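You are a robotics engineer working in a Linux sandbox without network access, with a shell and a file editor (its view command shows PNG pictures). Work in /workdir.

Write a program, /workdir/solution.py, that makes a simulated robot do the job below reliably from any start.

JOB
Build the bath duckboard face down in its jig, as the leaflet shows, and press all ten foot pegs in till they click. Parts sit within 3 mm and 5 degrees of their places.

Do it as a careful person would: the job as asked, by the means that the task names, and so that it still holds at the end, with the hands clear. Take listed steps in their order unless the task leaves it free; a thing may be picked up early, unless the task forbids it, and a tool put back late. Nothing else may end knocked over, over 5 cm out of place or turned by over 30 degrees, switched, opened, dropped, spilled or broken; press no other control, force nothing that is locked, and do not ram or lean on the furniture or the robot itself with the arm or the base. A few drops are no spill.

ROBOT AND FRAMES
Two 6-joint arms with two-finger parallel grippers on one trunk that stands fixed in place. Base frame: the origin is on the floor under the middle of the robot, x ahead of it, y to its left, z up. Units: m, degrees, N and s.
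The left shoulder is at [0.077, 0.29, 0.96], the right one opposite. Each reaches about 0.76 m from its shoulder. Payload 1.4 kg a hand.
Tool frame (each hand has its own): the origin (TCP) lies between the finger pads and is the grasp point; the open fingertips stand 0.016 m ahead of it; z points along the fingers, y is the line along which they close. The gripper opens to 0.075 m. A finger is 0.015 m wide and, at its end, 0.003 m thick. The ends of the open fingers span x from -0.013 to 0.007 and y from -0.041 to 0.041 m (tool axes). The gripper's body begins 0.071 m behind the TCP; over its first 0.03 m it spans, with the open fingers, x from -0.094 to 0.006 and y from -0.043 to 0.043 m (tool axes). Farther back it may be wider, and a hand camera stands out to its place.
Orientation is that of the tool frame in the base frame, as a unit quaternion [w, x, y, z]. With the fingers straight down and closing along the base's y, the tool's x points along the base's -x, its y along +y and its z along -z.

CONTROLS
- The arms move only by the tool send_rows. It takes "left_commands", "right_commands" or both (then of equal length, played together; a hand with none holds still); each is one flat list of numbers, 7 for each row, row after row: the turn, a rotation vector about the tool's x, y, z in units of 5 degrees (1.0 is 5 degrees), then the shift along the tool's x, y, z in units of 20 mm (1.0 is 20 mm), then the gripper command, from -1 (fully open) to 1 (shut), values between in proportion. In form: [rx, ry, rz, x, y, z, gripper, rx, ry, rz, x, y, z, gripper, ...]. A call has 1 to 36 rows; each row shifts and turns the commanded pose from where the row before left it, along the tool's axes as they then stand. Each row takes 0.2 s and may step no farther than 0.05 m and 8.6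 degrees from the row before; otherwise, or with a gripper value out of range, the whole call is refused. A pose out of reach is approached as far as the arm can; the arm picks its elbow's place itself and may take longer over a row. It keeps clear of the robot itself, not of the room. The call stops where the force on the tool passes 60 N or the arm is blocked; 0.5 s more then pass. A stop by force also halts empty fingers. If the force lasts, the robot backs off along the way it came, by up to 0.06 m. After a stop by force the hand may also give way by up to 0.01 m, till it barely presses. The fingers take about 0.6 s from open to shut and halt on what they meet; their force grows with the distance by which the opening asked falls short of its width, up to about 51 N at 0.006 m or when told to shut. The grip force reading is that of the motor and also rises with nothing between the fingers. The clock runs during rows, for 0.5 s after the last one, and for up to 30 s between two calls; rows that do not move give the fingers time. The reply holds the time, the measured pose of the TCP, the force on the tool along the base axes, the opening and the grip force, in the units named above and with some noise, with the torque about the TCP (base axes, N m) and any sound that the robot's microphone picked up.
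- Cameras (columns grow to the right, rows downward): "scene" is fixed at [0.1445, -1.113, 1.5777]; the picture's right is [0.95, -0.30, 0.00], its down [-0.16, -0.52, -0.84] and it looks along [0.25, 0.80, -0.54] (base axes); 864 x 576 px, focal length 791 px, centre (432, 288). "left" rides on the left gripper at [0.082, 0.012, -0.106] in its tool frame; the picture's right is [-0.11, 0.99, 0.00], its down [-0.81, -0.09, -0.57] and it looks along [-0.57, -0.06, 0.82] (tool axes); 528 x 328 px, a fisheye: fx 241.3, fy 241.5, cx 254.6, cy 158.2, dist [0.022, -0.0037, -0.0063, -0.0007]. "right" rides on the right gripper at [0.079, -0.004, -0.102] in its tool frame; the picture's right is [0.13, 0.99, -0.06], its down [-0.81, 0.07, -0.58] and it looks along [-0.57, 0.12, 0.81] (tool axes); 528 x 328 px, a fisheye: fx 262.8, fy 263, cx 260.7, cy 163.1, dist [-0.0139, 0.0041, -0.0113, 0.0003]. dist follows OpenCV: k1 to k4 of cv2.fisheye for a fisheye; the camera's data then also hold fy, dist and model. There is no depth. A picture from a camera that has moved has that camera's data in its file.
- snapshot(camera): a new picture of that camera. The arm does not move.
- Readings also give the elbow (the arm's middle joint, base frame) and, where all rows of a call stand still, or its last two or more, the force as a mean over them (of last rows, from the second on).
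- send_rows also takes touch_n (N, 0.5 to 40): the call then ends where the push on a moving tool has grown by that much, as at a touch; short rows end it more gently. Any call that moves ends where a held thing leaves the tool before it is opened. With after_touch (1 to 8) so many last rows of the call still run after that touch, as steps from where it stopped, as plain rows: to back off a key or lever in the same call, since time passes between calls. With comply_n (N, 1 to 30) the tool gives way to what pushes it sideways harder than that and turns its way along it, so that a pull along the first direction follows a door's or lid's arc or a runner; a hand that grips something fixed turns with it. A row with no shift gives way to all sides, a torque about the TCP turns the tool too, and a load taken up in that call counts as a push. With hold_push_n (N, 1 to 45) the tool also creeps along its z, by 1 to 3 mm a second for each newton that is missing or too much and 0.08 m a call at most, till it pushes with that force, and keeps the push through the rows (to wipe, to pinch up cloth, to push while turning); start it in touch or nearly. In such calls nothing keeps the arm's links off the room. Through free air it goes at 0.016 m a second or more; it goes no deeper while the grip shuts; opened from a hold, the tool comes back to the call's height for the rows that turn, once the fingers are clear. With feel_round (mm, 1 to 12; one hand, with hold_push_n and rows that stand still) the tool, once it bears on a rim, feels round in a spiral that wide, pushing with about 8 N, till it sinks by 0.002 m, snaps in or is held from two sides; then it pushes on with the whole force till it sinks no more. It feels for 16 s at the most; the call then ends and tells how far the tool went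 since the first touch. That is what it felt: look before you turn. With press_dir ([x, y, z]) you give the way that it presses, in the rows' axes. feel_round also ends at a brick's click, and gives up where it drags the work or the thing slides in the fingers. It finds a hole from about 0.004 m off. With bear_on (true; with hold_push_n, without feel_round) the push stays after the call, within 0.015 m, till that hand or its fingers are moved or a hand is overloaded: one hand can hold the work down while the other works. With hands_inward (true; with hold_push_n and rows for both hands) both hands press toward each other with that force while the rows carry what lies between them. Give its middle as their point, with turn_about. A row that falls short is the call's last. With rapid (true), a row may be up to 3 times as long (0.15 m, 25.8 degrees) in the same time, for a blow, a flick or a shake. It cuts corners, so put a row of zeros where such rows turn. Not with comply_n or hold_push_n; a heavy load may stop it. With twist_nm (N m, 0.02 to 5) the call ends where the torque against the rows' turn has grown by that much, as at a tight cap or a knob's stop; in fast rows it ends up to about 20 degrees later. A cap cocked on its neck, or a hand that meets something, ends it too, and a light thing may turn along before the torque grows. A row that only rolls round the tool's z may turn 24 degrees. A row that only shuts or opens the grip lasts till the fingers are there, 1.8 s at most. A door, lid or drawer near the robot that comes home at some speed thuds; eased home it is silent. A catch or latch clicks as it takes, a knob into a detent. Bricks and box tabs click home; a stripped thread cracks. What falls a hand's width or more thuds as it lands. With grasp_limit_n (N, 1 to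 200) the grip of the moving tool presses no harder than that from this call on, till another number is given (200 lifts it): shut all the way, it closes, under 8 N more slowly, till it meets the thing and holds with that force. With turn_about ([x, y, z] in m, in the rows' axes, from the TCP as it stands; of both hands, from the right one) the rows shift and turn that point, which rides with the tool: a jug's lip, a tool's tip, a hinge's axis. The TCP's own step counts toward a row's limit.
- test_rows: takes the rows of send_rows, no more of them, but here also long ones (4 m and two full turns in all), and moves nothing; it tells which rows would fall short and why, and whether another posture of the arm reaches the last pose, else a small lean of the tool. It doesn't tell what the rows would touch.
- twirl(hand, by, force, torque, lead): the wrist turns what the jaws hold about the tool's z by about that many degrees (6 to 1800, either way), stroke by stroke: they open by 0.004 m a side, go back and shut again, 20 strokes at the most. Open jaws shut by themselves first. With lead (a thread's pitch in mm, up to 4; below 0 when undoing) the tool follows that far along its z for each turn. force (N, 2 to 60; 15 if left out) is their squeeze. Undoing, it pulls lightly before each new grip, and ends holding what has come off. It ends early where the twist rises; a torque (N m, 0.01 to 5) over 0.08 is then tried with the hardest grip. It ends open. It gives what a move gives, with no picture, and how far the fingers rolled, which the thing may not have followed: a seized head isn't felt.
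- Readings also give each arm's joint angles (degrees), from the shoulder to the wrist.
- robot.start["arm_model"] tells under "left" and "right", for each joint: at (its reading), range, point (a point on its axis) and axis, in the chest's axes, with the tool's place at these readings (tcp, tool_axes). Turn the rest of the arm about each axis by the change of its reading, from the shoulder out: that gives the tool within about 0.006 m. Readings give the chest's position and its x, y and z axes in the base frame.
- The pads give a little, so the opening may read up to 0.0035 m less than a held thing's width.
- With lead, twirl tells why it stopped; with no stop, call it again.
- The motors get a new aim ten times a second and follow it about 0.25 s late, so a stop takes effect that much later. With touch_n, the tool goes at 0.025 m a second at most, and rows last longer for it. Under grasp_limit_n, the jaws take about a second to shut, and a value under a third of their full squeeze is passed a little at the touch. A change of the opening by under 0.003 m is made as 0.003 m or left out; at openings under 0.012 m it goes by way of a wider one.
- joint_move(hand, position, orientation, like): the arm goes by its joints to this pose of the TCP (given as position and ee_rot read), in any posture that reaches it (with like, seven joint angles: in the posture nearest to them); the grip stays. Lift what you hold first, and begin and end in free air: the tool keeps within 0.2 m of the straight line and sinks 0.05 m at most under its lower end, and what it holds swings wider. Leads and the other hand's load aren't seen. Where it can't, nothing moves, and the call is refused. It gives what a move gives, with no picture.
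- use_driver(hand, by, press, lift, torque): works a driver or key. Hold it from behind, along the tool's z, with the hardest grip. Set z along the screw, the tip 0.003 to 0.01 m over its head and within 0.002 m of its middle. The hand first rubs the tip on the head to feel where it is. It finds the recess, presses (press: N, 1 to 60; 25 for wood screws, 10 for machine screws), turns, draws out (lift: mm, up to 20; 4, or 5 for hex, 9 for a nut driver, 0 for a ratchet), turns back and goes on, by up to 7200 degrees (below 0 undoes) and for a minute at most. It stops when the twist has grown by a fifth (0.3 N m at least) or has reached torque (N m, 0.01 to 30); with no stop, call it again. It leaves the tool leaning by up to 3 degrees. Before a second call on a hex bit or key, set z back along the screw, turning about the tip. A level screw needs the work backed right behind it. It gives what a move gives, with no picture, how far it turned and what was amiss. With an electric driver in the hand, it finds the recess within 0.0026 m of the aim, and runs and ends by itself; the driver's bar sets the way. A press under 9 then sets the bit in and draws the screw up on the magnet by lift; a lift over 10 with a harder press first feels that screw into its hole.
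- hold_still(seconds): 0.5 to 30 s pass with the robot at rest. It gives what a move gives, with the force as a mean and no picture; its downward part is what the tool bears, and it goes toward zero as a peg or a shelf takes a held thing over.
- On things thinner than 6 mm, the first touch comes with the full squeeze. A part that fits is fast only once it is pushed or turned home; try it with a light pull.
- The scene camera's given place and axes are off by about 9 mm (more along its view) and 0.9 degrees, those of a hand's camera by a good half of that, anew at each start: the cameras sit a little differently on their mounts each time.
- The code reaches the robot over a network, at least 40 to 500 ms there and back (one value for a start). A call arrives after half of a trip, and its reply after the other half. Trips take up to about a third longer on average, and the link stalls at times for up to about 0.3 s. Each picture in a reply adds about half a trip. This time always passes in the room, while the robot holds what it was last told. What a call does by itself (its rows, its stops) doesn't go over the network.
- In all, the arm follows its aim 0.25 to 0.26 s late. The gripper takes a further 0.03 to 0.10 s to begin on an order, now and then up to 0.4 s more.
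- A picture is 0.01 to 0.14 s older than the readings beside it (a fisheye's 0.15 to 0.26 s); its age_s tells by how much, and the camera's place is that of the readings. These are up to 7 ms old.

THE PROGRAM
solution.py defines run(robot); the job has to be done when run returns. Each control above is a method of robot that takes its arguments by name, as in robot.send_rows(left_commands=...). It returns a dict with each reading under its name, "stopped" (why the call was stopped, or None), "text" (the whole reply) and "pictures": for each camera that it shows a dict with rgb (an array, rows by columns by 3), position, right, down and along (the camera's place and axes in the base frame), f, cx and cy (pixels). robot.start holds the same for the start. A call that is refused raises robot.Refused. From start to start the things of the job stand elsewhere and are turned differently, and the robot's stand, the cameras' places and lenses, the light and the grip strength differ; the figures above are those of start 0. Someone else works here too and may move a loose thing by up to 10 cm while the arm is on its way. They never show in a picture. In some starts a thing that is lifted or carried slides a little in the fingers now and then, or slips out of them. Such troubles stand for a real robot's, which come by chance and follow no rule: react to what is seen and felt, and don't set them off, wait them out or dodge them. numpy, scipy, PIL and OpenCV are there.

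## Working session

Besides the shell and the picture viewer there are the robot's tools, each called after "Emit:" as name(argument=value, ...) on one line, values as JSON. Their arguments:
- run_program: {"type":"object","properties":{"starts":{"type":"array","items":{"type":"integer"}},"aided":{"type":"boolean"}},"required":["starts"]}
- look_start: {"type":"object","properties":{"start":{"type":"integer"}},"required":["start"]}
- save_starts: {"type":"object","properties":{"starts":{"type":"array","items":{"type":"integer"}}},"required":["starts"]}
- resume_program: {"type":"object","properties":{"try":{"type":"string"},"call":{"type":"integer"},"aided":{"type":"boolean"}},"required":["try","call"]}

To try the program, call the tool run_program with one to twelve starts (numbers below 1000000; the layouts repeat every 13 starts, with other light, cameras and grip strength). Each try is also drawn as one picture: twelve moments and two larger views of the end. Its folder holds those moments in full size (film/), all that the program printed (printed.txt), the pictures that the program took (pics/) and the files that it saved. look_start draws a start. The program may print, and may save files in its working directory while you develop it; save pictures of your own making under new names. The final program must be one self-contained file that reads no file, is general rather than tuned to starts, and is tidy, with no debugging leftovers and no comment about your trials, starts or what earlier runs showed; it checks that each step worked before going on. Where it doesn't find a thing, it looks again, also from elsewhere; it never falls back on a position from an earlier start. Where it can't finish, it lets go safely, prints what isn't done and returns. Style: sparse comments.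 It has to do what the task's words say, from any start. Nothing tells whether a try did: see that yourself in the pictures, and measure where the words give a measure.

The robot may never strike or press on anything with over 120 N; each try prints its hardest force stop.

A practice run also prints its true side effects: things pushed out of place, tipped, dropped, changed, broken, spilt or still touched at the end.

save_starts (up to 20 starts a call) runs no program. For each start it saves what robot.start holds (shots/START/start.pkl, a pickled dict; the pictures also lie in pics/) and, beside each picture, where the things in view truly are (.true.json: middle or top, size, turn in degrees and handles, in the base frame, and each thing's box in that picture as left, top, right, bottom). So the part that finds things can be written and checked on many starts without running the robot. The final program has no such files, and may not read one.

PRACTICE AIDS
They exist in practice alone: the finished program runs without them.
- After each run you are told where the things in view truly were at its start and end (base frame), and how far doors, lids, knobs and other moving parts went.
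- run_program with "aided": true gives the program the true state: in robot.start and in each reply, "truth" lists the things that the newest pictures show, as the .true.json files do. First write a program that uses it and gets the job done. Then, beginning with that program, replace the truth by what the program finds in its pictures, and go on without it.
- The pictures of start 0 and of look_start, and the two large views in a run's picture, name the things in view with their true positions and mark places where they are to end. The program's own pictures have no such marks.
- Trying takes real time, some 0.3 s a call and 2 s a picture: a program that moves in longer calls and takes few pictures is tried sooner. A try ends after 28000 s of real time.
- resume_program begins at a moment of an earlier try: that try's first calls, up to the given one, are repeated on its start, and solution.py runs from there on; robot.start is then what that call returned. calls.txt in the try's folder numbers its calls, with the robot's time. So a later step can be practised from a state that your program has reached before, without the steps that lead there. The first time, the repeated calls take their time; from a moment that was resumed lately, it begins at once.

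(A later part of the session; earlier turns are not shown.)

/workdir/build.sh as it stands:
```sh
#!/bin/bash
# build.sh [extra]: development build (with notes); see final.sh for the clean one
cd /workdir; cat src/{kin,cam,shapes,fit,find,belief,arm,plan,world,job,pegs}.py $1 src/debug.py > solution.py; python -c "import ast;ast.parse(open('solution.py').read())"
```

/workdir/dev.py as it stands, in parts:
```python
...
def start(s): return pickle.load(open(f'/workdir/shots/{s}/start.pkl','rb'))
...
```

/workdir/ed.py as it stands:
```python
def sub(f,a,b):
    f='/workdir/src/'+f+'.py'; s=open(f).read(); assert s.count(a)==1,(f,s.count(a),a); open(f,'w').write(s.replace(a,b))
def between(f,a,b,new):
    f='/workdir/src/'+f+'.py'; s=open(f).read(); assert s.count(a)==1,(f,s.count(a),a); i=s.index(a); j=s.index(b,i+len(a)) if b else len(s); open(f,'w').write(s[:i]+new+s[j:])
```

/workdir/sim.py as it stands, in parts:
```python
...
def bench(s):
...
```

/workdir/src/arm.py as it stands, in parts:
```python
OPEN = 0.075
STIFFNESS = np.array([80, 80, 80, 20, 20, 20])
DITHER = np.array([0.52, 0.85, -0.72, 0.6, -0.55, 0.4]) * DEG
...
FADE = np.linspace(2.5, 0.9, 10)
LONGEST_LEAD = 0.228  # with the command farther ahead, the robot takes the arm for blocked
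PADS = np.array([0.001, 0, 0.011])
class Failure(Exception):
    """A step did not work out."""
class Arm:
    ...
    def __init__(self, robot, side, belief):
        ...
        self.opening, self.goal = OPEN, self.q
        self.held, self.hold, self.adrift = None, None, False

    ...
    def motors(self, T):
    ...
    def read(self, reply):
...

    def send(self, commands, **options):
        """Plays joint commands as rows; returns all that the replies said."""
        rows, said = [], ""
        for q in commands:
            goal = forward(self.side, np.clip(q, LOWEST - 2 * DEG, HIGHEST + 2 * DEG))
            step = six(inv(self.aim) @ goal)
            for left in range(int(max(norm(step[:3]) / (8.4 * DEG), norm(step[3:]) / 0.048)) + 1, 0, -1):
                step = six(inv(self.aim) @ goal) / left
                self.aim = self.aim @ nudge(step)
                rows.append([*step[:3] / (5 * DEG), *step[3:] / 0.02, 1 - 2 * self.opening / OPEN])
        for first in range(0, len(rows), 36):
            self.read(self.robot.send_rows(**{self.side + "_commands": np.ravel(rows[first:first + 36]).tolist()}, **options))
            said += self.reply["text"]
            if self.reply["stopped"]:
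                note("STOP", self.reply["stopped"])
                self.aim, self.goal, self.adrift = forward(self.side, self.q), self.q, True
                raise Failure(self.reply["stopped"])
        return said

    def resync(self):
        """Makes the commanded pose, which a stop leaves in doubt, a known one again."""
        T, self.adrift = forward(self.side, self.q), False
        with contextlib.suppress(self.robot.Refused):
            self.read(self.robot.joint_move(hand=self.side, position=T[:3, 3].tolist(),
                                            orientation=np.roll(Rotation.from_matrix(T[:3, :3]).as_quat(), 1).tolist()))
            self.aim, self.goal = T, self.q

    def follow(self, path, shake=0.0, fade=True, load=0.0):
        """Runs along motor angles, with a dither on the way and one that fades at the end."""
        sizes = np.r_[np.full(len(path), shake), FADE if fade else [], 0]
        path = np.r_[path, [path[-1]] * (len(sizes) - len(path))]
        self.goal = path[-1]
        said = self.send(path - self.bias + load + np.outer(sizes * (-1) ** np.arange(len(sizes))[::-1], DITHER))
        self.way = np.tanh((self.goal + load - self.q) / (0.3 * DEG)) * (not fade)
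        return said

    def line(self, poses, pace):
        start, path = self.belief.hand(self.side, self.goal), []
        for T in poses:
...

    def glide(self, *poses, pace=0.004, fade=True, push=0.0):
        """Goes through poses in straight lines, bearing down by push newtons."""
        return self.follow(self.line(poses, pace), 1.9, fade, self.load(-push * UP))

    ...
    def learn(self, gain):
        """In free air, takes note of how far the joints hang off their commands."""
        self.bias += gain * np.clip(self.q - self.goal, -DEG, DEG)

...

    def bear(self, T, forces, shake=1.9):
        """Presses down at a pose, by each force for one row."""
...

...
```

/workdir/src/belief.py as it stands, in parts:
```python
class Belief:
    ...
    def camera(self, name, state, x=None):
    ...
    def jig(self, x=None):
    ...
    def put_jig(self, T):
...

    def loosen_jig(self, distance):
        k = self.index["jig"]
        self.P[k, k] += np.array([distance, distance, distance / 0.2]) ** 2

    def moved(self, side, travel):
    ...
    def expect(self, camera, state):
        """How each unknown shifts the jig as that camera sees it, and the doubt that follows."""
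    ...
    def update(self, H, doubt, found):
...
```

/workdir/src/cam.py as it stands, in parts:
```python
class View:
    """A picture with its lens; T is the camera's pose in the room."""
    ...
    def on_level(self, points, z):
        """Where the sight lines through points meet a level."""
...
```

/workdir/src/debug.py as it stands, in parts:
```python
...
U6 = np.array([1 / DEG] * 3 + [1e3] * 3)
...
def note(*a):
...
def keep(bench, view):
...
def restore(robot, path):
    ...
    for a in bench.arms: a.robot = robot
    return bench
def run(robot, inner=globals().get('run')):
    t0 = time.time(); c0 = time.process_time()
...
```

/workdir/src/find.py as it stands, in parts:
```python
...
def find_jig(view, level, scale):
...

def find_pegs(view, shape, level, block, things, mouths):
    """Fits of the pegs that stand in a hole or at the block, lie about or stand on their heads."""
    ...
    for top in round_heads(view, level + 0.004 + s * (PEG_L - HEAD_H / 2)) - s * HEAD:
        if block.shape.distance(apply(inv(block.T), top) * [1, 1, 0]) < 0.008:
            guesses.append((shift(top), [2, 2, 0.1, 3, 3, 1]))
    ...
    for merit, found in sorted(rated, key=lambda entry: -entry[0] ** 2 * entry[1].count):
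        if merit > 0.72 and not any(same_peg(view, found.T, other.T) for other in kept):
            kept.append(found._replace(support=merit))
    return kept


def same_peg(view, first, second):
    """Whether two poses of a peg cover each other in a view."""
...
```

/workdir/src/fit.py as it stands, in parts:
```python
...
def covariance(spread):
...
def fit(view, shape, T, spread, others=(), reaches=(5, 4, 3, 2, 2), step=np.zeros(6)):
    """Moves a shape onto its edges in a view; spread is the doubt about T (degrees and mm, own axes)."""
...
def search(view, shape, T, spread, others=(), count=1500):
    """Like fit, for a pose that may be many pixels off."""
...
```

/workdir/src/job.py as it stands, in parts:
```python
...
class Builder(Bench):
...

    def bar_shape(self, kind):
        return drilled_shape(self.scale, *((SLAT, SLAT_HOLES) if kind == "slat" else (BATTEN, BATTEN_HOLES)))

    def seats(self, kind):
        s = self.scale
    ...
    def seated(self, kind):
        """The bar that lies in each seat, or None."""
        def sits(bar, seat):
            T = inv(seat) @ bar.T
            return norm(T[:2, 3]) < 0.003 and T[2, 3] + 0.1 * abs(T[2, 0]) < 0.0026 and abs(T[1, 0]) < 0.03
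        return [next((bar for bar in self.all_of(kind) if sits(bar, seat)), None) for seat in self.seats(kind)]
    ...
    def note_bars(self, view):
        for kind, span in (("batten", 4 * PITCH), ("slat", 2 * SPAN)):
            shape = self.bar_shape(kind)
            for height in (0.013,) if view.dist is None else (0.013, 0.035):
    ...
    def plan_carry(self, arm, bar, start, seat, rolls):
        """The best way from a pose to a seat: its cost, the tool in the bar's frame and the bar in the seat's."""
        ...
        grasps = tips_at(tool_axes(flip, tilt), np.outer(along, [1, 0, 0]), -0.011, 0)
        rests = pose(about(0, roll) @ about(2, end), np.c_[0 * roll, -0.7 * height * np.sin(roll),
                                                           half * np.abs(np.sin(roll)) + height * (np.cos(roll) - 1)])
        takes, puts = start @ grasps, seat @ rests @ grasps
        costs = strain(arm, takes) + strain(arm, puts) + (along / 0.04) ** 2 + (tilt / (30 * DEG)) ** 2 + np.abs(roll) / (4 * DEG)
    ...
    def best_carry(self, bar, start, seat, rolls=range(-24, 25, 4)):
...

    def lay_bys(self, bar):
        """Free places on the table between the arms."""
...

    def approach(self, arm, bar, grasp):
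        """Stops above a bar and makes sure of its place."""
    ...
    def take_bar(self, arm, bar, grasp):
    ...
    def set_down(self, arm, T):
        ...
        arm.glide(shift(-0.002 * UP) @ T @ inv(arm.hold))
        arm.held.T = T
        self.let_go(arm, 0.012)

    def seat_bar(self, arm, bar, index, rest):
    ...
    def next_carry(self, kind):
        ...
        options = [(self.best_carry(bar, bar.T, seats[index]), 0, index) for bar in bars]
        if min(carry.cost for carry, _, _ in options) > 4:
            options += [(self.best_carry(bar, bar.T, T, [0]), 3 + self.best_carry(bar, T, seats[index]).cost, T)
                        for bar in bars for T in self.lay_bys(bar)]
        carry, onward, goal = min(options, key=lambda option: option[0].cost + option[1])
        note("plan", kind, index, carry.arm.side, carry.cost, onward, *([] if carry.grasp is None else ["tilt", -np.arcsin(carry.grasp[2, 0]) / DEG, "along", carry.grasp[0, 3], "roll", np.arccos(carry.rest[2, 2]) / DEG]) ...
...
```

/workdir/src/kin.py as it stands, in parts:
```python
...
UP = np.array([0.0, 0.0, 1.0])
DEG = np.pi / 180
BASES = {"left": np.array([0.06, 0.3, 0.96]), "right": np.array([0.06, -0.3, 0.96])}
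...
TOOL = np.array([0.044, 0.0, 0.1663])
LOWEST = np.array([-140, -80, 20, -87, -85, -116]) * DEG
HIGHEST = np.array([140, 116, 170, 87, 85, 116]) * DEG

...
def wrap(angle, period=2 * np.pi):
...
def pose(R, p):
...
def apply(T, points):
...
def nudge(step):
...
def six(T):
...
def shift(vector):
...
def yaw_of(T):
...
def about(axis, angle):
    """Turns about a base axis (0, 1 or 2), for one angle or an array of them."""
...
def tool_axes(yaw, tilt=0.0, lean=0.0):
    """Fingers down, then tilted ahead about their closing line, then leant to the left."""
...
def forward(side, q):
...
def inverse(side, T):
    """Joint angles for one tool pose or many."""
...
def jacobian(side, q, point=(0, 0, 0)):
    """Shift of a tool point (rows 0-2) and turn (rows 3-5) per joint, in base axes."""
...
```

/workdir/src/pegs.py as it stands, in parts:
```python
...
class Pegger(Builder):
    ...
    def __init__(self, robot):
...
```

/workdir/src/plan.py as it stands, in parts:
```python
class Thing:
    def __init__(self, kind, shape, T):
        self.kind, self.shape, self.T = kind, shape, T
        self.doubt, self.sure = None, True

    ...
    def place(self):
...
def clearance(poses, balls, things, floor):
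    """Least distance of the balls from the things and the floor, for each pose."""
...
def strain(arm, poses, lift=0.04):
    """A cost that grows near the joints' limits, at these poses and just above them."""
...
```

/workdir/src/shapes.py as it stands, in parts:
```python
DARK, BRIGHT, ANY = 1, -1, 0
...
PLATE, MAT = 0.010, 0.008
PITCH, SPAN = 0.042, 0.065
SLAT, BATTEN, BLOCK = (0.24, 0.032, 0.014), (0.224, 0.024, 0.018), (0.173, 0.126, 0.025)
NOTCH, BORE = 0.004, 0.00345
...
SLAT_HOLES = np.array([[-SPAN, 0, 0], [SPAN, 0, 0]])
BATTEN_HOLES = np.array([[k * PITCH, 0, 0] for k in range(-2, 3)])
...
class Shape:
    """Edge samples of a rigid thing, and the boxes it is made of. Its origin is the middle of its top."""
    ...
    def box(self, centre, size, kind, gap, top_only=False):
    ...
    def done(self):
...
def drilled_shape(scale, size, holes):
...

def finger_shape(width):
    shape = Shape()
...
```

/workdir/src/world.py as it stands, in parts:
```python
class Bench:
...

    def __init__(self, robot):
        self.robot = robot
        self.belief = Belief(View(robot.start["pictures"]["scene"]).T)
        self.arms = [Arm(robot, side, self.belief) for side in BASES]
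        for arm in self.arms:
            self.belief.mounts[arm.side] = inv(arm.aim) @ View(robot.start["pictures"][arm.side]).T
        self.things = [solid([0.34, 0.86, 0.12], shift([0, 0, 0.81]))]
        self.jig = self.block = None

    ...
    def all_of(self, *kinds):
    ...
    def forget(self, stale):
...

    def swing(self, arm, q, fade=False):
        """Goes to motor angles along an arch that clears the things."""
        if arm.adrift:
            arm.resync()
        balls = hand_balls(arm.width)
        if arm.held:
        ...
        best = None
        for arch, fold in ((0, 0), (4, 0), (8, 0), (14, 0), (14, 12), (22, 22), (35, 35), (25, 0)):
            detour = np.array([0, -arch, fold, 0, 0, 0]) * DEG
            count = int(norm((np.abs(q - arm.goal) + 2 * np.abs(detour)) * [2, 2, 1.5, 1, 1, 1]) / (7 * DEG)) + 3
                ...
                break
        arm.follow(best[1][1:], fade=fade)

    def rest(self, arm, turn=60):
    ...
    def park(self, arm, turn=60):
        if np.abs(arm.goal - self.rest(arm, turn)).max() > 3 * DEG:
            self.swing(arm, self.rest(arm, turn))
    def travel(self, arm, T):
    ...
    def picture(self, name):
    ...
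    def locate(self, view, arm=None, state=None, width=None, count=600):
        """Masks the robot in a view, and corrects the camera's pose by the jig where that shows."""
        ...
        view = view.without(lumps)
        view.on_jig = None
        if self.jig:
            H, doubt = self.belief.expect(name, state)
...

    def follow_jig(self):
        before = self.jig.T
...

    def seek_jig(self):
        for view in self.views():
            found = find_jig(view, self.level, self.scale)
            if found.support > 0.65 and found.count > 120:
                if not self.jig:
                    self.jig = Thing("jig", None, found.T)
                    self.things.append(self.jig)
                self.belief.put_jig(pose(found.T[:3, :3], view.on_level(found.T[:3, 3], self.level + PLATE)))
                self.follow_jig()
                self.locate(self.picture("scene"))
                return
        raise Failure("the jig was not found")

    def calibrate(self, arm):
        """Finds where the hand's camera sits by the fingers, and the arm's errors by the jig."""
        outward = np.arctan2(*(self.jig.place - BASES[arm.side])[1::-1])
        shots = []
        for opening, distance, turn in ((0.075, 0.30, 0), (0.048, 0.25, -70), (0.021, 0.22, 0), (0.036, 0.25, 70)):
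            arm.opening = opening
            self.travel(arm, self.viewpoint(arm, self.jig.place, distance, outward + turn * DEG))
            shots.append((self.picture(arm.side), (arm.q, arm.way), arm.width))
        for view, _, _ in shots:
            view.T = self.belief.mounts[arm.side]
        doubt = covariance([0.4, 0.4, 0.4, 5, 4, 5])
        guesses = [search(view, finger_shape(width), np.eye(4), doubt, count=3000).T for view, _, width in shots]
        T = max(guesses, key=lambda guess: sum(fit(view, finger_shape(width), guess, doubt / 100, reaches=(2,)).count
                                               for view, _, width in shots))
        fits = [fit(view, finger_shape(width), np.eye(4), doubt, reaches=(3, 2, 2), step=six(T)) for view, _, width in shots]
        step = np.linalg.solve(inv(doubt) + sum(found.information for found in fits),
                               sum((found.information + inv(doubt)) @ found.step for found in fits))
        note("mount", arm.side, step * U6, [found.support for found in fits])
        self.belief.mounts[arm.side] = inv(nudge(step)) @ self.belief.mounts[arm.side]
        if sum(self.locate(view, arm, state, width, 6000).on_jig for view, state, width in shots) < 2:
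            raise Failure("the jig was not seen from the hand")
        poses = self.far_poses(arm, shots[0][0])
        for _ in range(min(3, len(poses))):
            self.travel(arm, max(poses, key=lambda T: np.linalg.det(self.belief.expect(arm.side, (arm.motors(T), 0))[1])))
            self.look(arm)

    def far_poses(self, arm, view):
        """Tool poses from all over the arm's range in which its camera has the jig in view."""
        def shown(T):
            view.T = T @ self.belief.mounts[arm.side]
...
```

View /workdir/v/a.png

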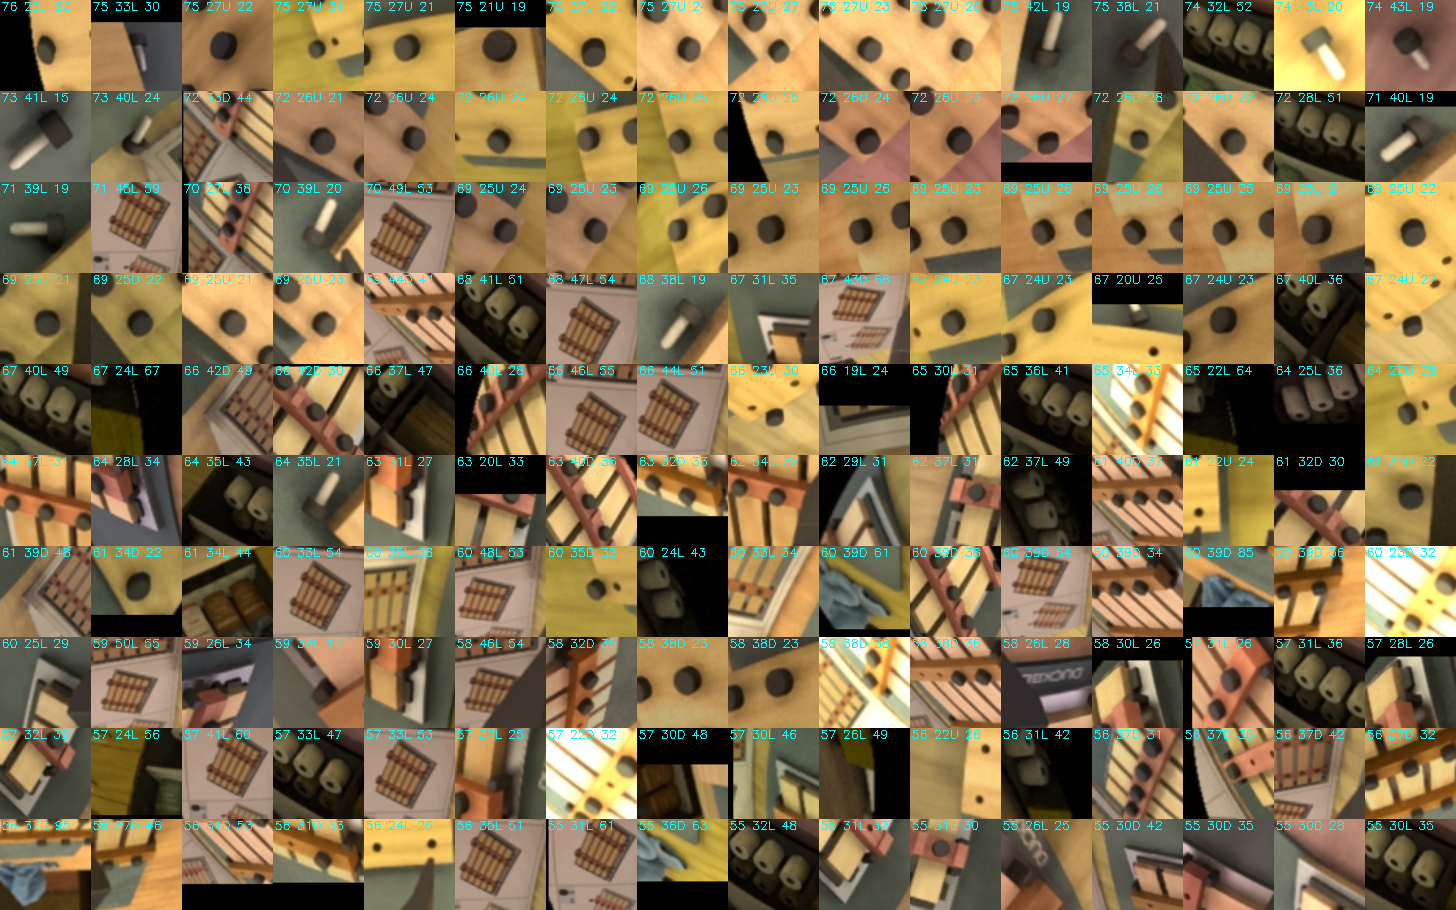

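```bash
cd /workdir && cp -r src src_023 && python - <<'E'
from ed import *
sub('find',"""        if merit > 0.72 and not any(same_peg(view, found.T, other.T) for other in kept):""",
"""        least = np.interp(norm((found.T - view.T)[:3, 3]), [0.22, 0.36], [0.63, 0.75])
        if merit > least and 0.19 < found.T[0, 3] < 0.77 and not any(same_peg(view, found.T, other.T) for other in kept):""")
sub('find',"def find_pegs(view, shape, level, block, things, mouths):","def find_pegs(view, shape, level, things, mouths):")
sub('find',"""        if block.shape.distance(apply(inv(block.T), top) * [1, 1, 0]) < 0.008:""",
"""        if any(thing.kind == "block" and thing.shape.distance(apply(inv(thing.T), top) * [1, 1, 0]) < 0.008 for thing in things):""")
sub('kin',"[-140, -80, 20, -87, -85, -116]","[-140, -80, 28, -85, -83, -114]")
sub('kin',"[140, 116, 170, 87, 85, 116]","[140, 114, 170, 85, 83, 114]")
sub('arm',"LONGEST_LEAD = 0.228  # with the command farther ahead, the robot takes the arm for blocked",
"LONGEST_LEAD = [0.232, 33 * DEG, 23 * DEG]  # shift, pitch and wrist; beyond them the arm counts as blocked")
sub('arm',"self.held, self.hold, self.adrift = None, None, False","self.held, self.hold, self.adrift, self.clicks = None, None, False, 0")
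between('arm',"    def send(self","    def line(",'''    def send(self, commands, **options):
        """Plays joint commands as rows."""
        rows = []
        for q in commands:
            goal = forward(self.side, np.clip(q, LOWEST - 2 * DEG, HIGHEST + 2 * DEG))
            step = six(inv(self.aim) @ goal)
            for left in range(int(max(norm(step[:3]) / (8.4 * DEG), norm(step[3:]) / 0.048)) + 1, 0, -1):
                step = six(inv(self.aim) @ goal) / left
                self.aim = self.aim @ nudge(step)
                rows.append([*step[:3] / (5 * DEG), *step[3:] / 0.02, 1 - 2 * self.opening / OPEN])
        for first in range(0, len(rows), 36):
            self.read(self.robot.send_rows(**{self.side + "_commands": np.ravel(rows[first:first + 36]).tolist()}, **options))
            self.clicks += any(sound in self.reply["text"].partition("heard")[2] for sound in ("snap", "click"))
            if self.reply["stopped"]:
                note("STOP", self.reply["stopped"])
                self.aim, self.goal, self.adrift = forward(self.side, self.q), self.q, True
                raise Failure(self.reply["stopped"])
            if "out of reach" in self.reply["text"]:
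                self.resync()
                raise Failure("a pose was out of reach")

    def resync(self):
        """Makes the commanded pose, which a stop leaves in doubt, a known one again."""
        T = self.aim = forward(self.side, self.q)
        with contextlib.suppress(self.robot.Refused):
            self.read(self.robot.joint_move(hand=self.side, position=T[:3, 3].tolist(),
                                            orientation=np.roll(Rotation.from_matrix(T[:3, :3]).as_quat(), 1).tolist()))
        self.goal, self.bias, self.adrift = self.q, np.zeros(6), False

    def follow(self, path, shake=0.0, fade=True, load=0.0):
        """Runs along motor angles, with a dither on the way and one that fades at the end."""
        sizes = np.r_[np.full(len(path), shake), FADE if fade else [], 0]
        path = np.r_[path, [path[-1]] * (len(sizes) - len(path))]
        self.goal = path[-1]
        self.send(path - self.bias + load + np.outer(sizes * (-1) ** np.arange(len(sizes))[::-1], DITHER))
        self.way = np.tanh((self.goal + load - self.q) / (0.3 * DEG)) * (not fade)

''')
sub('arm',"        return self.follow(self.line(poses, pace)","        self.follow(self.line(poses, pace)")
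sub('arm',"self.bias += gain * np.clip(self.q - self.goal, -DEG, DEG)","self.bias = np.clip(self.bias + gain * np.clip(self.q - self.goal, -DEG, DEG), -2 * DEG, 2 * DEG)")
between('arm',"    def bear(",None,'''    def bear(self, T, forces, shake=1.9, sway=0.0):
        """Presses down at a pose, by each force for one row, and sways the push in a figure of eight."""
        self.goal, phase = self.motors(T), np.linspace(0, 2 * np.pi, len(forces) + 1)[1:]
        pushes = np.c_[sway * np.sin(phase), 0.7 * sway * np.sin(2 * phase), -np.asarray(forces)] @ about(2, self.q[0]).T
        leads = self.load(pushes, PADS)
        sizes = np.abs([norm(leads @ jacobian(self.side, self.q)[:3].T, axis=1), leads[:, 1:4].sum(1), leads[:, 3]])
        leads /= np.maximum((sizes.T / LONGEST_LEAD).max(1, keepdims=True), 1)
        self.send(self.goal - self.bias + leads + np.outer(np.r_[shake * (-1) ** np.arange(len(forces) - 1), 0], DITHER))

    def load(self, force, point=(0, 0, 0)):
        """The lead of the commands that makes a tool point push with this force."""
        return force @ jacobian(self.side, self.q, point)[:3] / STIFFNESS

    def grip(self, opening):
        self.opening = opening
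        self.send([inverse(self.side, self.aim)] * (2 if opening else 5), grasp_limit_n=200)
''')
sub('belief','''    def loosen_jig(self, distance):
        k = self.index["jig"]
        self.P[k, k] += np.array([distance, distance, distance / 0.2]) ** 2
''','''    def loosen_jig(self, distance):
        k = np.r_[self.index["level"], self.index["jig"]]
        self.P[k, k] += (distance * np.array([0.3, 1, 1, 5])) ** 2
''')
sub('belief','''    def __init__(self, kind, shape, T):
        self.kind, self.shape, self.T = kind, shape, T
''','''    def __init__(self, kind, shape, T, face=0):
        self.kind, self.shape, self.T, self.face = kind, shape, T, face
''')
sub('world',"self.jig = self.block = None","self.jig, self.jig_lost = None, True")
sub('world','''    def swing(self, arm, q, fade=False):
        """Goes to motor angles along an arch that clears the things."""
        if arm.adrift:
            arm.resync()
''','''    def arch(self, arm, q):
        """A path to motor angles that clears the things."""
''')
sub('world',"for arch, fold in","for rise, fold in")
sub('world',"[0, -arch, fold,","[0, -rise, fold,")
sub('world','''        arm.follow(best[1][1:], fade=fade)
''','''        return best[1][1:]

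    def swing(self, arm, q, fade=False):
        for _ in range(2):
            if arm.adrift:
                arm.resync()
            arm.follow(self.arch(arm, q), fade=fade)
            if np.abs(arm.q - q).max() < 4 * DEG:
                return
            note("ASTRAY", arm.side, q / DEG, (arm.q - q) / DEG, arm.bias / DEG)
            arm.adrift = True
        raise Failure("the arm does not get where it is sent")
''')
sub('world',"if np.abs(arm.goal - self.rest(arm, turn)).max() > 3 * DEG:","if np.abs(arm.q - self.rest(arm, turn)).max() > 5 * DEG:")
between('world',"        view.on_jig = None\n","    def follow_jig",'''        view.on_jig = bool(self.jig) and self.sight_jig(view, name, state, count)
        view.T = self.belief.camera(name, state)
        keep(self, view)
        return view

    def sight_jig(self, view, name, state, count):
        """Learns from the jig's edges in a view; at a second try, allows for its having been pushed."""
        least = 0.6
        for slack in (0, 0.006):
            belief = copy.deepcopy(self.belief)
            belief.loosen_jig(slack)
            H, doubt = belief.expect(name, state)
            found = search(view, self.jig.shape, self.jig.T, doubt, self.all_of("slat", "batten", "peg"), 3000 if slack else count)
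            note("  jig" if not slack else "  SLACK", name, found.support, found.count, found.step * U6, (found.step @ inv(doubt) @ found.step))
            if found.support < least or found.count < 36:
                least = max(0.68, found.support + 0.15)
            elif slack or found.step @ inv(doubt) @ found.step < 16:
                self.belief.loosen_jig(slack)
                self.belief.update(H, doubt, found)
                self.follow_jig()
                self.jig_lost = False
                return True
        self.jig_lost |= 0 < found.support < min(0.43, found.count / 55)
        return False

''')
between('world',"    def seek_jig(","    def far_poses",'''    def seek_jig(self):
        """Finds the jig, at the start and whenever it has not been where it was expected."""
        views = self.views()
        while self.jig_lost:
            note("MOVED?")
            view = next(views, None)
            if view is None:
                raise Failure("the jig was not found")
            if self.jig_lost and (found := find_jig(view, self.level, self.scale)).support > 0.5 and found.count > 100:
                if not self.jig:
                    self.jig = Thing("jig", None, found.T)
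                    self.things.append(self.jig)
                self.belief.put_jig(pose(found.T[:3, :3], view.on_level(found.T[:3, 3], self.level + PLATE)))
                self.follow_jig()
                self.locate(self.picture("scene"))

    def find_mount(self, arm, shots):
        """Corrects the place of the hand's camera by the outline of the fingers."""
        for view, _, _ in shots:
            view.T = self.belief.mounts[arm.side]
        doubt = covariance([0.4, 0.4, 0.4, 5, 4, 5])
        guesses = [search(view, finger_shape(width), np.eye(4), doubt, count=3000).T for view, _, width in shots]
        T = max(guesses, key=lambda guess: sum(fit(view, finger_shape(width), guess, doubt / 100, reaches=(2,)).count
                                               for view, _, width in shots))
        fits = [fit(view, finger_shape(width), np.eye(4), doubt, reaches=(3, 2, 2), step=six(T)) for view, _, width in shots]
        step = np.linalg.solve(inv(doubt) + sum(found.information for found in fits),
                               sum((found.information + inv(doubt)) @ found.step for found in fits))
        note("mount", arm.side, step * U6, [found.support for found in fits])
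        self.belief.mounts[arm.side] = inv(nudge(step)) @ self.belief.mounts[arm.side]

    def first_looks(self, arm):
        """Looks at the jig from high up, with several openings of the fingers; returns how often it showed."""
        outward = np.arctan2(*(self.jig.place - BASES[arm.side])[1::-1])
        shots, seen = [], 0
        for opening, distance, turn in ((0.075, 0.30, 0), (0.048, 0.25, -70), (0.021, 0.22, 0), (0.036, 0.25, 70)):
            arm.opening = opening
            self.travel(arm, self.viewpoint(arm, self.jig.place, distance, outward + turn * DEG))
            shots.append((self.picture(arm.side), (arm.q, arm.way), arm.width))
        self.find_mount(arm, shots)
        for view, state, width in shots:
            self.belief.moved(arm.side, 30 * DEG)
            seen += self.locate(view, arm, state, width, 6000).on_jig
        return seen

    def calibrate(self, arm):
        """Learns the arm's errors from views of the jig, at last from those that tell most."""
        for _ in range(4):
            self.seek_jig()
            with contextlib.suppress(Failure):
                if self.first_looks(arm) > 2 and not self.jig_lost:
                    poses = self.far_poses(arm)
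                    for _ in range(min(4, len(poses))):
                        gains = [np.linalg.det(self.belief.expect(arm.side, (arm.motors(T), 0))[1]) for T in poses]
                        self.travel(arm, poses.pop(np.argmax(gains)))
                        self.look(arm)
                    if not self.jig_lost:
                        return
        raise Failure("the jig was not seen from the hand")

''')
sub('world','''    def far_poses(self, arm, view):
        """Tool poses from all over the arm's range in which its camera has the jig in view."""
''','''    def far_poses(self, arm):
        """Tool poses from all over the arm's range in which its camera has the jig in view."""
        view = View(self.robot.start["pictures"][arm.side])

''')
E
grep -n "block" src/job.py src/pegs.py | cut -c1-150; grep "found slat\|found batten\|CHECKPOINT slat" runs/023_start2/notes.txt | cut -c1-100
```

```text
src/job.py:49:    def note_block(self, view):
src/job.py:50:        found = find_block(view.without(self.jig.lumps()), self.level, self.scale)
src/job.py:51:        note("block", found.support, found.count, found.T[:3, 3] * 1000, yaw_of(found.T) / DEG)
src/job.py:54:            self.block = Thing("block", drilled_shape(self.scale, BLOCK, []), T)
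src/job.py:55:            self.things.append(self.block)
src/job.py:61:            if not self.block:
src/job.py:62:                self.note_block(view)
src/pegs.py:77:            self.refit(view, self.block, [0.2, 0.2, 1.5, 3, 3, 0.5])
src/pegs.py:79:        for found in find_pegs(view, shape, self.level, self.block, self.all_of("jig", "block", "slat", "batten"),
src/pegs.py:95:            point = apply(self.block.T, [x, y, 0])
src/pegs.py:100:        """Looks round the block for all pegs at first, and later farther afield whenever none is known."""
src/pegs.py:172:        others = [thing for thing in self.all_of("jig", "block", "slat", "batten", "peg") if thing is not peg]
c44 t152 p16 found batten [401.5 -244.9 757.8] -28.74 1.00
c44 t152 p16 found batten [456.5 -329.4 757.8] -14.34 1.00
c44 t152 p16 found slat [620.3 285.6 757.7] -14.62 1.00
c44 t152 p16 found slat [596.7 184.0 757.9] -14.98 1.00
c44 t152 p16 found slat [614.6 237.2 758.3] -13.42 1.00
c44 t152 p16 found slat [551.2 66.5 757.9] -14.07 1.00
c44 t152 p16 found slat [568.0 127.7 757.7] -16.33 1.00
c171 t537 p55 CHECKPOINT slatTraceback (most recent call last):
  File "<stdin>", line 77, in <module>
  File "/workdir/ed.py", line 2, in sub
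    f='/workdir/src/'+f+'.py'; s=open(f).read(); assert s.count(a)==1,(f,s.count(a),a); open(f,'w').write(s.replace(a,b))
                                                        ^^^^^^^^^^^^^
AssertionError: ('/workdir/src/belief.py', 0, '    def __init__(self, kind, shape, T):\n        self.kind, self.shape, self.T = kind, shape, T\n')
```

```bash
cd /workdir && d=$(ls -dt /tmp/bash_jobs.$UID/* | sed -n 2p); ls -la $d; grep -l "sight_jig" -r /tmp/bash_jobs.$UID 2>/dev/null | head
```

```text
total 504152
drwxr-xr-x 10 agent agent      4096 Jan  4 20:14 .
drwxr-xr-x 22 root  root       4096 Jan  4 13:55 ..
drwxr-xr-x  3 agent agent      4096 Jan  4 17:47 bak
-rwxr-xr-x  1 agent agent       268 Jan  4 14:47 build.sh
-rw-r--r--  1 agent agent 515097407 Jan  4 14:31 cal.pkl
-rw-r--r--  1 agent agent    487932 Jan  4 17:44 cal2.pkl
-rw-r--r--  1 agent agent     97348 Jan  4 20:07 cal3.pkl
-rw-r--r--  1 agent agent       207 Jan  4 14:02 crop.py
-rw-r--r--  1 agent agent      2628 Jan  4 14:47 dev.py
-rw-r--r--  1 agent agent       339 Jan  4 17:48 ed.py
-rw-r--r--  1 agent agent      3353 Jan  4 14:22 fingerfit.py
-rw-r--r--  1 agent agent      7349 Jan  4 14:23 handeye.pkl
-rw-r--r--  1 agent agent      5968 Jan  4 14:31 jigfit.py
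-rw-r--r--  1 agent agent       617 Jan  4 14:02 mont.py
-rwxr-xr-x  1 agent agent       167 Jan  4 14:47 n.sh
-rw-r--r--  1 agent agent    211697 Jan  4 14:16 obs5.pkl
-rw-r--r--  1 agent agent     19950 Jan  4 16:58 pegs.pkl
drwxr-xr-x  2 agent agent      4096 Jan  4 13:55 pics
drwxr-xr-x 62 agent agent      4096 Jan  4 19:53 runs
drwxr-xr-x 34 agent agent      4096 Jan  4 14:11 shots
-rw-r--r--  1 agent agent       636 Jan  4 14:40 show.py
-rw-r--r--  1 agent agent      1094 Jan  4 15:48 sim.py
-rw-r--r--  1 agent agent      1384 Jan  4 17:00 sim2.py
-rw-r--r--  1 agent agent      1336 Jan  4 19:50 sm.py
-rw-r--r--  1 agent agent     90551 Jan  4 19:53 solution.py
drwxr-xr-x  2 agent agent      4096 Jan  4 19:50 src
drwxr-xr-x  2 agent agent      4096 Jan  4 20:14 src_023
drwxr-xr-x  3 agent agent      4096 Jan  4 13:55 start0
-rw-r--r--  1 agent agent       670 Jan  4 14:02 t1.py
-rw-r--r--  1 agent agent      1609 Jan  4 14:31 t10.py
-rw-r--r--  1 agent agent      1352 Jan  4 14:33 t11.py
-rw-r--r--  1 agent agent      1675 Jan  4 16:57 t12.py
-rw-r--r--  1 agent agent      1318 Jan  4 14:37 t13.py
-rw-r--r--  1 agent agent       667 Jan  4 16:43 t14.py
-rw-r--r--  1 agent agent       389 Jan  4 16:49 t15.py
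-rw-r--r--  1 agent agent       231 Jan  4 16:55 t16.py
-rw-r--r--  1 agent agent       883 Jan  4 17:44 t17.py
-rw-r--r--  1 agent agent      1118 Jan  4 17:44 t18.py
-rw-r--r--  1 agent agent      2746 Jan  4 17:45 t19.py
-rw-r--r--  1 agent agent       983 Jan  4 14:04 t2.py
-rw-r--r--  1 agent agent      1226 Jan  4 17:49 t20.py
-rw-r--r--  1 agent agent       802 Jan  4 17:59 t21.py
-rw-r--r--  1 agent agent      1386 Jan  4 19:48 t22.py
-rw-r--r--  1 agent agent      1660 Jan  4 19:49 t23.py
-rw-r--r--  1 agent agent       703 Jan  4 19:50 t24.py
-rw-r--r--  1 agent agent       856 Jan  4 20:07 t25.py
-rw-r--r--  1 agent agent       464 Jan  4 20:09 t26.py
-rw-r--r--  1 agent agent       722 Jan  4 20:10 t27.py
-rw-r--r--  1 agent agent       686 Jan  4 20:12 t28.py
-rw-r--r--  1 agent agent       463 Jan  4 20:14 t29.py
-rw-r--r--  1 agent agent       901 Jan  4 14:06 t3.py
-rw-r--r--  1 agent agent       712 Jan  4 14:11 t4.py
-rw-r--r--  1 agent agent      1610 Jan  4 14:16 t5.py
-rw-r--r--  1 agent agent      1455 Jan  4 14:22 t6.py
-rw-r--r--  1 agent agent      1157 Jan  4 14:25 t7.py
-rw-r--r--  1 agent agent       726 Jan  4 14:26 t8.py
-rw-r--r--  1 agent agent      1049 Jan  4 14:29 t9.py
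drwxr-xr-x  2 agent agent      4096 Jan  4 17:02 v
```

```bash
cd /workdir && cat > ed.py <<'E'
def sub(f,a,b):
    f='/workdir/src/'+f+'.py'; s=open(f).read()
    if s.count(a)!=1: return print('!! SUB',f,s.count(a),a[:70])
    open(f,'w').write(s.replace(a,b))
def between(f,a,b,new):
    f='/workdir/src/'+f+'.py'; s=open(f).read()
    if s.count(a)!=1 or (b and b not in s[s.index(a)+len(a):]): open('/tmp/failed_edit.txt','w').write(new); return print('!! BETWEEN (text in /tmp/failed_edit.txt)',f,s.count(a),a[:70])
    i=s.index(a); j=s.index(b,i+len(a)) if b else len(s); open(f,'w').write(s[:i]+new+s[j:])
E
python - <<'E'
from ed import *
sub('plan','''    def __init__(self, kind, shape, T):
        self.kind, self.shape, self.T = kind, shape, T
''','''    def __init__(self, kind, shape, T, face=0):
        self.kind, self.shape, self.T, self.face = kind, shape, T, face
''')
sub('world',"self.jig = self.block = None","self.jig, self.jig_lost = None, True")
sub('world','''    def swing(self, arm, q, fade=False):
        """Goes to motor angles along an arch that clears the things."""
        if arm.adrift:
            arm.resync()
''','''    def arch(self, arm, q):
        """A path to motor angles that clears the things."""
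''')
sub('world',"for arch, fold in","for rise, fold in")
sub('world',"[0, -arch, fold,","[0, -rise, fold,")
sub('world','''        arm.follow(best[1][1:], fade=fade)
''','''        return best[1][1:]

    def swing(self, arm, q, fade=False):
        for _ in range(2):
            if arm.adrift:
                arm.resync()
            arm.follow(self.arch(arm, q), fade=fade)
            if np.abs(arm.q - q).max() < 4 * DEG:
                return
            note("ASTRAY", arm.side, q / DEG, (arm.q - q) / DEG, arm.bias / DEG)
            arm.adrift = True
        raise Failure("the arm does not get where it is sent")
''')
sub('world',"if np.abs(arm.goal - self.rest(arm, turn)).max() > 3 * DEG:","if np.abs(arm.q - self.rest(arm, turn)).max() > 5 * DEG:")
between('world',"        view.on_jig = None\n","    def follow_jig",'''        view.on_jig = bool(self.jig) and self.sight_jig(view, name, state, count)
        view.T = self.belief.camera(name, state)
        keep(self, view)
        return view

    def sight_jig(self, view, name, state, count):
        """Learns from the jig's edges in a view; at a second try, allows for its having been pushed."""
        least = 0.6
        for slack in (0, 0.006):
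            belief = copy.deepcopy(self.belief)
            belief.loosen_jig(slack)
            H, doubt = belief.expect(name, state)
            found = search(view, self.jig.shape, self.jig.T, doubt, self.all_of("slat", "batten", "peg"), 3000 if slack else count)
            note("  jig" if not slack else "  slack", name, found.support, found.count, found.step * U6, (found.step @ inv(doubt) @ found.step))
            if found.support < least or found.count < 36:
                least = max(0.68, found.support + 0.15)
                self.jig_lost |= 0 < found.support < min(0.43, found.count / 55)
            elif slack or found.step @ inv(doubt) @ found.step < 16:
                self.belief.loosen_jig(slack)
                self.belief.update(H, doubt, found)
                self.follow_jig()
                self.jig_lost = False
                return True
        return False

''')
between('world',"    def seek_jig(","    def far_poses",'''    def seek_jig(self):
        """Finds the jig, at the start and whenever it has not been where it was expected."""
        views = self.views()
        while self.jig_lost:
            note("MOVED")
            view = next(views, None)
            if view is None:
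                raise Failure("the jig was not found")
            if self.jig_lost and (found := find_jig(view, self.level, self.scale)).support > 0.5 and found.count > 100:
                if not self.jig:
                    self.jig = Thing("jig", None, found.T)
                    self.things.append(self.jig)
                self.belief.put_jig(pose(found.T[:3, :3], view.on_level(found.T[:3, 3], self.level + PLATE)))
                self.follow_jig()
                self.locate(self.picture("scene"))

    def find_mount(self, arm, shots):
        """Corrects the place of the hand's camera by the outline of the fingers."""
        for view, _, _ in shots:
            view.T = self.belief.mounts[arm.side]
        doubt = covariance([0.4, 0.4, 0.4, 5, 4, 5])
        guesses = [search(view, finger_shape(width), np.eye(4), doubt, count=3000).T for view, _, width in shots]
        T = max(guesses, key=lambda guess: sum(fit(view, finger_shape(width), guess, doubt / 100, reaches=(2,)).count
                                               for view, _, width in shots))
        fits = [fit(view, finger_shape(width), np.eye(4), doubt, reaches=(3, 2, 2), step=six(T)) for view, _, width in shots]
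        step = np.linalg.solve(inv(doubt) + sum(found.information for found in fits),
                               sum((found.information + inv(doubt)) @ found.step for found in fits))
        note("mount", arm.side, step * U6, [found.support for found in fits])
        self.belief.mounts[arm.side] = inv(nudge(step)) @ self.belief.mounts[arm.side]

    def first_looks(self, arm):
        """Looks at the jig from high up, with several openings of the fingers; returns how often it showed."""
        outward = np.arctan2(*(self.jig.place - BASES[arm.side])[1::-1])
        shots, seen = [], 0
        for opening, distance, turn in ((0.075, 0.30, 0), (0.048, 0.25, -70), (0.021, 0.22, 0), (0.036, 0.25, 70)):
            arm.opening = opening
            self.travel(arm, self.viewpoint(arm, self.jig.place, distance, outward + turn * DEG))
            shots.append((self.picture(arm.side), (arm.q, arm.way), arm.width))
        self.find_mount(arm, shots)
        for view, state, width in shots:
            self.belief.moved(arm.side, 30 * DEG)
            seen += self.locate(view, arm, state, width, 6000).on_jig
        return seen

    def calibrate(self, arm):
        """Learns the arm's errors from views of the jig, at last from those that tell most."""
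        for _ in range(4):
            self.seek_jig()
            with contextlib.suppress(Failure):
                if self.first_looks(arm) > 2 and not self.jig_lost:
                    poses = self.far_poses(arm)
                    for _ in range(min(4, len(poses))):
                        gains = [np.linalg.det(self.belief.expect(arm.side, (arm.motors(T), 0))[1]) for T in poses]
                        self.travel(arm, poses.pop(np.argmax(gains)))
                        self.look(arm)
                    if not self.jig_lost:
                        return
        raise Failure("the jig was not seen from the hand")

''')
sub('world','''    def far_poses(self, arm, view):
        """Tool poses from all over the arm's range in which its camera has the jig in view."""
''','''    def far_poses(self, arm):
        """Tool poses from all over the arm's range in which its camera has the jig in view."""
        view = View(self.robot.start["pictures"][arm.side])

''')
# bars on other faces
sub('shapes',"def finger_shape(width):",'''def bar_shape(scale, kind, face=0):
    """A slat or a batten that lies the right way up (face 0), on its side (1) or upside down (2)."""
    (length, width, height), holes, notch = (SLAT, SLAT_HOLES, 0) if kind == "slat" else (BATTEN, BATTEN_HOLES, NOTCH)
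    if face != 1:
        return drilled_shape(scale, (length, width, height - notch * face / 2), holes)
    shape = Shape(scale)
    shape.box([0, 0, -width / 2], (length, height, width), ANY, 0.005, top_only=True)
    for row in shape.rows:
        if row[1] == -height / 2 and abs(wrap(row[0], PITCH)) < SLAT[1] / 2:
            row[1] += notch
    return shape.done()


def finger_shape(width):''')
between('job',"    def bar_shape(","    def seats(",'''    def __init__(self, robot):
        super().__init__(robot)
        self.berths = []

''')
sub('job',"shape = self.bar_shape(kind)","shape = bar_shape(self.scale, kind)")
sub('job',"return norm(T[:2, 3]) < 0.003 and","return not bar.face and norm(T[:2, 3]) < 0.003 and")
sub('job','''            self.block = Thing("block", drilled_shape(self.scale, BLOCK, []), T)
            self.things.append(self.block)
''','''            self.forget(self.all_of("block"))
            self.things.append(Thing("block", drilled_shape(self.scale, BLOCK, []), T))
''')
sub('job',"if not self.block:",'if not self.all_of("block"):')
sub('job','''        rests = pose(about(0, roll) @ about(2, end), np.c_[0 * roll, -0.7 * height * np.sin(roll),
                                                           half * np.abs(np.sin(roll)) + height * (np.cos(roll) - 1)])
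''','''        rests = pose(about(2, end), np.zeros(3)) @ pose(about(0, roll), np.c_[
            0 * roll, -0.7 * height * np.sin(roll), half * np.abs(np.sin(roll)) + height * (np.cos(roll) - 1)])
''')
between('job',"    def lay_bys(","    def approach(",'''    def lay_bys(self, bar, spots):
        """The bar's poses at those spots that are free."""
        balls = np.c_[np.linspace(-0.12, 0.12, 13), np.zeros((13, 2)), np.full(13, 0.035)]
        others = [thing for thing in self.things if thing is not bar]
        return [shift(2 * bar.shape.boxes[0, 5] * UP) @ T for T in spots if clearance(T, balls, others, 0) > 0]

''')
sub('job','''        arm.held.T = T
        self.let_go(arm, 0.012)
''','''        arm.held.T, arm.held = T, None
        arm.grip(arm.width + 0.008)
        arm.glide(arm.T @ shift(-0.025 * UP), fade=False)
        self.let_go(arm, 0)
''')
sub('job','''                        for bar in bars for T in self.lay_bys(bar)]''','''                        for bar in bars for T in self.lay_bys(bar, between)[:3]]''')
sub('job','''        if min(carry.cost for carry, _, _ in options) > 4:
''','''        if min(carry.cost for carry, _, _ in options) > 4:
            between = [pose(about(2, yaw * DEG), [x, y, self.level - MAT])
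                       for x, y, yaw in itertools.product((0.33, 0.28), (0.0, 0.1, -0.1), (90, 70, 110))]
''')
sub('debug',"    return bench\n","""    for k, v in dict(jig_lost=False, berths=[]).items(): vars(bench).setdefault(k, v)
    for a in bench.arms: vars(a).setdefault('clicks', 0)
    for t in bench.things: vars(t).setdefault('face', 0)
    return bench
""")
E
cat > src/x15.py <<'E'


def roll(job, bar, angle):
    carry, T = min(((job.best_carry(bar, bar.T, T, [angle]), T) for T in job.lay_bys(bar, job.berths)), key=lambda o: o[0].cost)
    _, grasp, rest, arm, _ = carry
    note("ROLL", bar.kind, bar.face, carry.cost, arm.side, T[:3, 3] * 1000, "tilt", -np.arcsin(grasp[2, 0]) / DEG, arm.motors(T @ rest @ grasp) / DEG)
    job.approach(arm, bar, grasp)
    job.take_bar(arm, bar, grasp)
    job.travel(arm, shift(0.035 * UP) @ T @ rest @ inv(arm.hold))
    job.locate(job.picture("scene"))
    job.set_down(arm, T @ rest)
    bar.face = (bar.face - 1) if bar.face else 1
    bar.shape = bar_shape(job.scale, bar.kind, bar.face)
    bar.T = pose(about(2, yaw_of(bar.T)), [*apply(bar.T, -0.006 * UP)[:2], job.level + 2 * bar.shape.boxes[0, 5]])
    view = job.look_at(arm, bar.place, 0.2)
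    fits = [search(view, bar.shape, bar.T @ pose(about(2, e), np.zeros(3)), [1, 1, 3, 8, 8, 3]) for e in (0, np.pi)]
    note("sides", [f.support for f in fits], [f.count for f in fits])
    bar.T = fits[0].T
    next(job.overviews())


def run(robot):
    job = restore(robot, "/workdir/runs/023_start2/slat.pkl")
    job.berths = [pose(about(2, -14 * DEG), [x, y, job.level]) for x, y in ((.62, .2856), (.5967, .184), (.6146, .2372), (.551, .0665), (.568, .1277))]
    bar = max(job.all_of("batten"), key=lambda b: -b.place[1])
    for _ in range(4):
        roll(job, bar, 55 if bar.face == 1 else 64)
        if bar.face == 0 and _ == 1:
            bar.face, bar.shape = 2, bar_shape(job.scale, "batten", 2)
    bar = job.seated("slat")[2]
    arm = job.arms[0]
    _, grasp, rest = job.plan_carry(arm, bar, bar.T, bar.T, [0])
    job.approach(arm, bar, grasp)
    job.take_bar(arm, bar, grasp)
    for r in (100, -100):
        T = pose(about(0, r * DEG) @ about(2, 0), [0.45, 0.05, 0.92])
        for e in (0, np.pi):
            G = T @ pose(about(2, e), np.zeros(3)) @ inv(arm.hold)
            if r < 0 and np.isfinite(strain(arm, G)):
                job.travel(arm, G)
                job.locate(job.picture("scene"))
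                return
    T = pose(about(0, -75 * DEG), [0.45, 0.05, 0.92])
    G = min((T @ pose(about(2, e), np.zeros(3)) @ inv(arm.hold) for e in (0, np.pi)), key=lambda G: strain(arm, G))
    job.travel(arm, G)
    job.locate(job.picture("scene"))
E
./build.sh src/x15.py; cat > /tmp/t.py <<'E'
from dev import *
job=restore(None,"/workdir/runs/023_start2/slat.pkl")
job.berths = [pose(about(2, -14 * DEG), [x, y, job.level]) for x, y in ((.62, .2856), (.5967, .184), (.6146, .2372), (.551, .0665), (.568, .1277))]
bar = max(job.all_of("batten"), key=lambda b: -b.place[1])
for T in job.lay_bys(bar,job.berths):
    c=job.best_carry(bar,bar.T,T,[64]); print(T[:3,3],c.cost,c.arm.side, job.best_carry(bar,T,T,[64]).cost)
for r in (100,110,120):
  for e in (0,np.pi):
    G=pose(about(0,-r*DEG)@about(2,e),[.45,.05,.92])@pose(tool_axes(0),[0,0,0]); print(r,job.arms[0].motors(G)/DEG)
E
PYTHONPATH=. python /tmp/t.py
```

```text
Traceback (most recent call last):
  File "/tmp/t.py", line 1, in <module>
    from dev import *
  File "/workdir/dev.py", line 3, in <module>
    exec(open(f'/workdir/src/{f}.py').read())
    ~~~~^^^^^^^^^^^^^^^^^^^^^^^^^^^^^^^^^^^^^
  File "<string>", line 6, in <module>
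ModuleNotFoundError: No module named 'cv2'
```

```bash
cd /workdir && cp /tmp/t.py tt.py && python tt.py
```

```text
[0.62   0.2856 0.7624] inf left 16.625794072518293
[0.5967 0.184  0.7624] 16.506944444444446 right 16.694444444444443
[0.6146 0.2372 0.7624] 18.47281281857868 right 16.54330219271487
[0.568  0.1277 0.7624] 18.998411237443968 right 21.762958168558136
100 [  -9.9247   67.6976   96.3628 -117.8374  -79.0291 -134.0513]
100 [ -12.6847   59.3629  122.844  -129.1133  -76.3988   52.9322]
110 [ -10.8668   77.9447   84.7032 -134.0142  -70.6709 -150.5372]
110 [ -13.8412   69.866   112.927  -147.6846  -68.6398   36.298 ]
120 [ -12.3901   85.5066   75.3553 -139.886   -61.1769 -156.678 ]
120 [ -15.7007   77.2534  104.7498 -155.6948  -59.4183   29.3366]
```

Emit:
resume_program(try="023_start2", call=171)

```text
start 2: the program ran to its end; ended at 598 s after 20 calls; force stops 0; side effects: none; picture: runs/026_start2/film.png
truly, at the start (base frame, m): duckboard jig middle [0.552, -0.105, 0.76], turned -98.0 degrees; cypress slat middle [0.556, 0.065, 0.752], turned 166.0 degrees; cypress slat middle [0.572, 0.126, 0.752], turned 164.0 degrees; cypress slat middle [0.6, 0.183, 0.752], turned -15.0 degrees; cypress slat middle [0.618, 0.235, 0.752], turned 167.0 degrees; cypress slat middle [0.623, 0.284, 0.752], turned 166.0 degrees; notched batten middle [0.409, -0.242, 0.754], turned -118.0 degrees; notched batten middle [0.464, -0.326, 0.754], turned 76.0 degrees; foot peg middle [0.362, -0.36, 0.764], turned 61.0 degrees; foot peg middle [0.351, -0.404, 0.764], turned -104.0 degrees; foot peg middle [0.32, -0.444, 0.764], turned 119.0 degrees; foot peg middle [0.405, -0.371, 0.764], turned 71.0 degrees; foot peg middle [0.394, -0.415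, 0.764], turned -19.0 degrees; foot peg middle [0.383, -0.459, 0.764], turned 108.0 degrees; foot peg middle [0.435, -0.513, 0.753], turned -73.0 degrees; foot peg middle [0.41, -0.542, 0.746], turned -137.0 degrees
truly, at the end (base frame, m): duckboard jig middle [0.552, -0.106, 0.76], turned -98.0 degrees; cypress slat middle [0.632, -0.117, 0.761], turned -98.0 degrees; cypress slat middle [0.591, -0.111, 0.761], turned 82.0 degrees; cypress slat middle [0.552, -0.106, 0.761], turned -98.0 degrees; cypress slat middle [0.472, -0.095, 0.761], turned 82.0 degrees; cypress slat middle [0.512, -0.1, 0.761], turned 82.0 degrees; notched batten middle [0.409, -0.242, 0.754], turned -118.0 degrees; notched batten middle [0.606, 0.194, 0.754], turned 76.0 degrees; foot peg middle [0.362, -0.36, 0.764], turned 61.0 degrees; foot peg middle [0.351, -0.404, 0.764], turned -104.0 degrees; foot peg middle [0.32, -0.444, 0.764], turned 119.0 degrees; foot peg middle [0.405, -0.371, 0.764], turned 71.0 degrees; foot peg middle [0.394, -0.415, 0.764], turned -19.0 degrees; foot peg middle [0.383, -0.459, 0.764], turned 108.0 degrees; foot peg middle [0.434, -0.513, 0.753], turned -163.0 degrees; foot peg middle [0.41, -0.542, 0.746], turned -137.0 degrees
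:
  File "solution.py", line 1874, in run
    try: inner(Spy(robot))
         ~~~~~^^^^^^^^^^^^
  File "solution.py", line 1793, in run
    roll(job, bar, 55 if bar.face == 1 else 64)
    ~~~~^^^^^^^^^^^^^^^^^^^^^^^^^^^^^^^^^^^^^^^
  File "solution.py", line 1785, in roll
    next(job.overviews())
    ~~~~^^^^^^^^^^^^^^^^^
  File "solution.py", line 1116, in overviews
    probe = View(self.robot.start["pictures"]["scene"])
                 ~~~~~~~~~~~~~~~~~~~~~~~~~~~~^^^^^^^^^
KeyError: 'scene'
```

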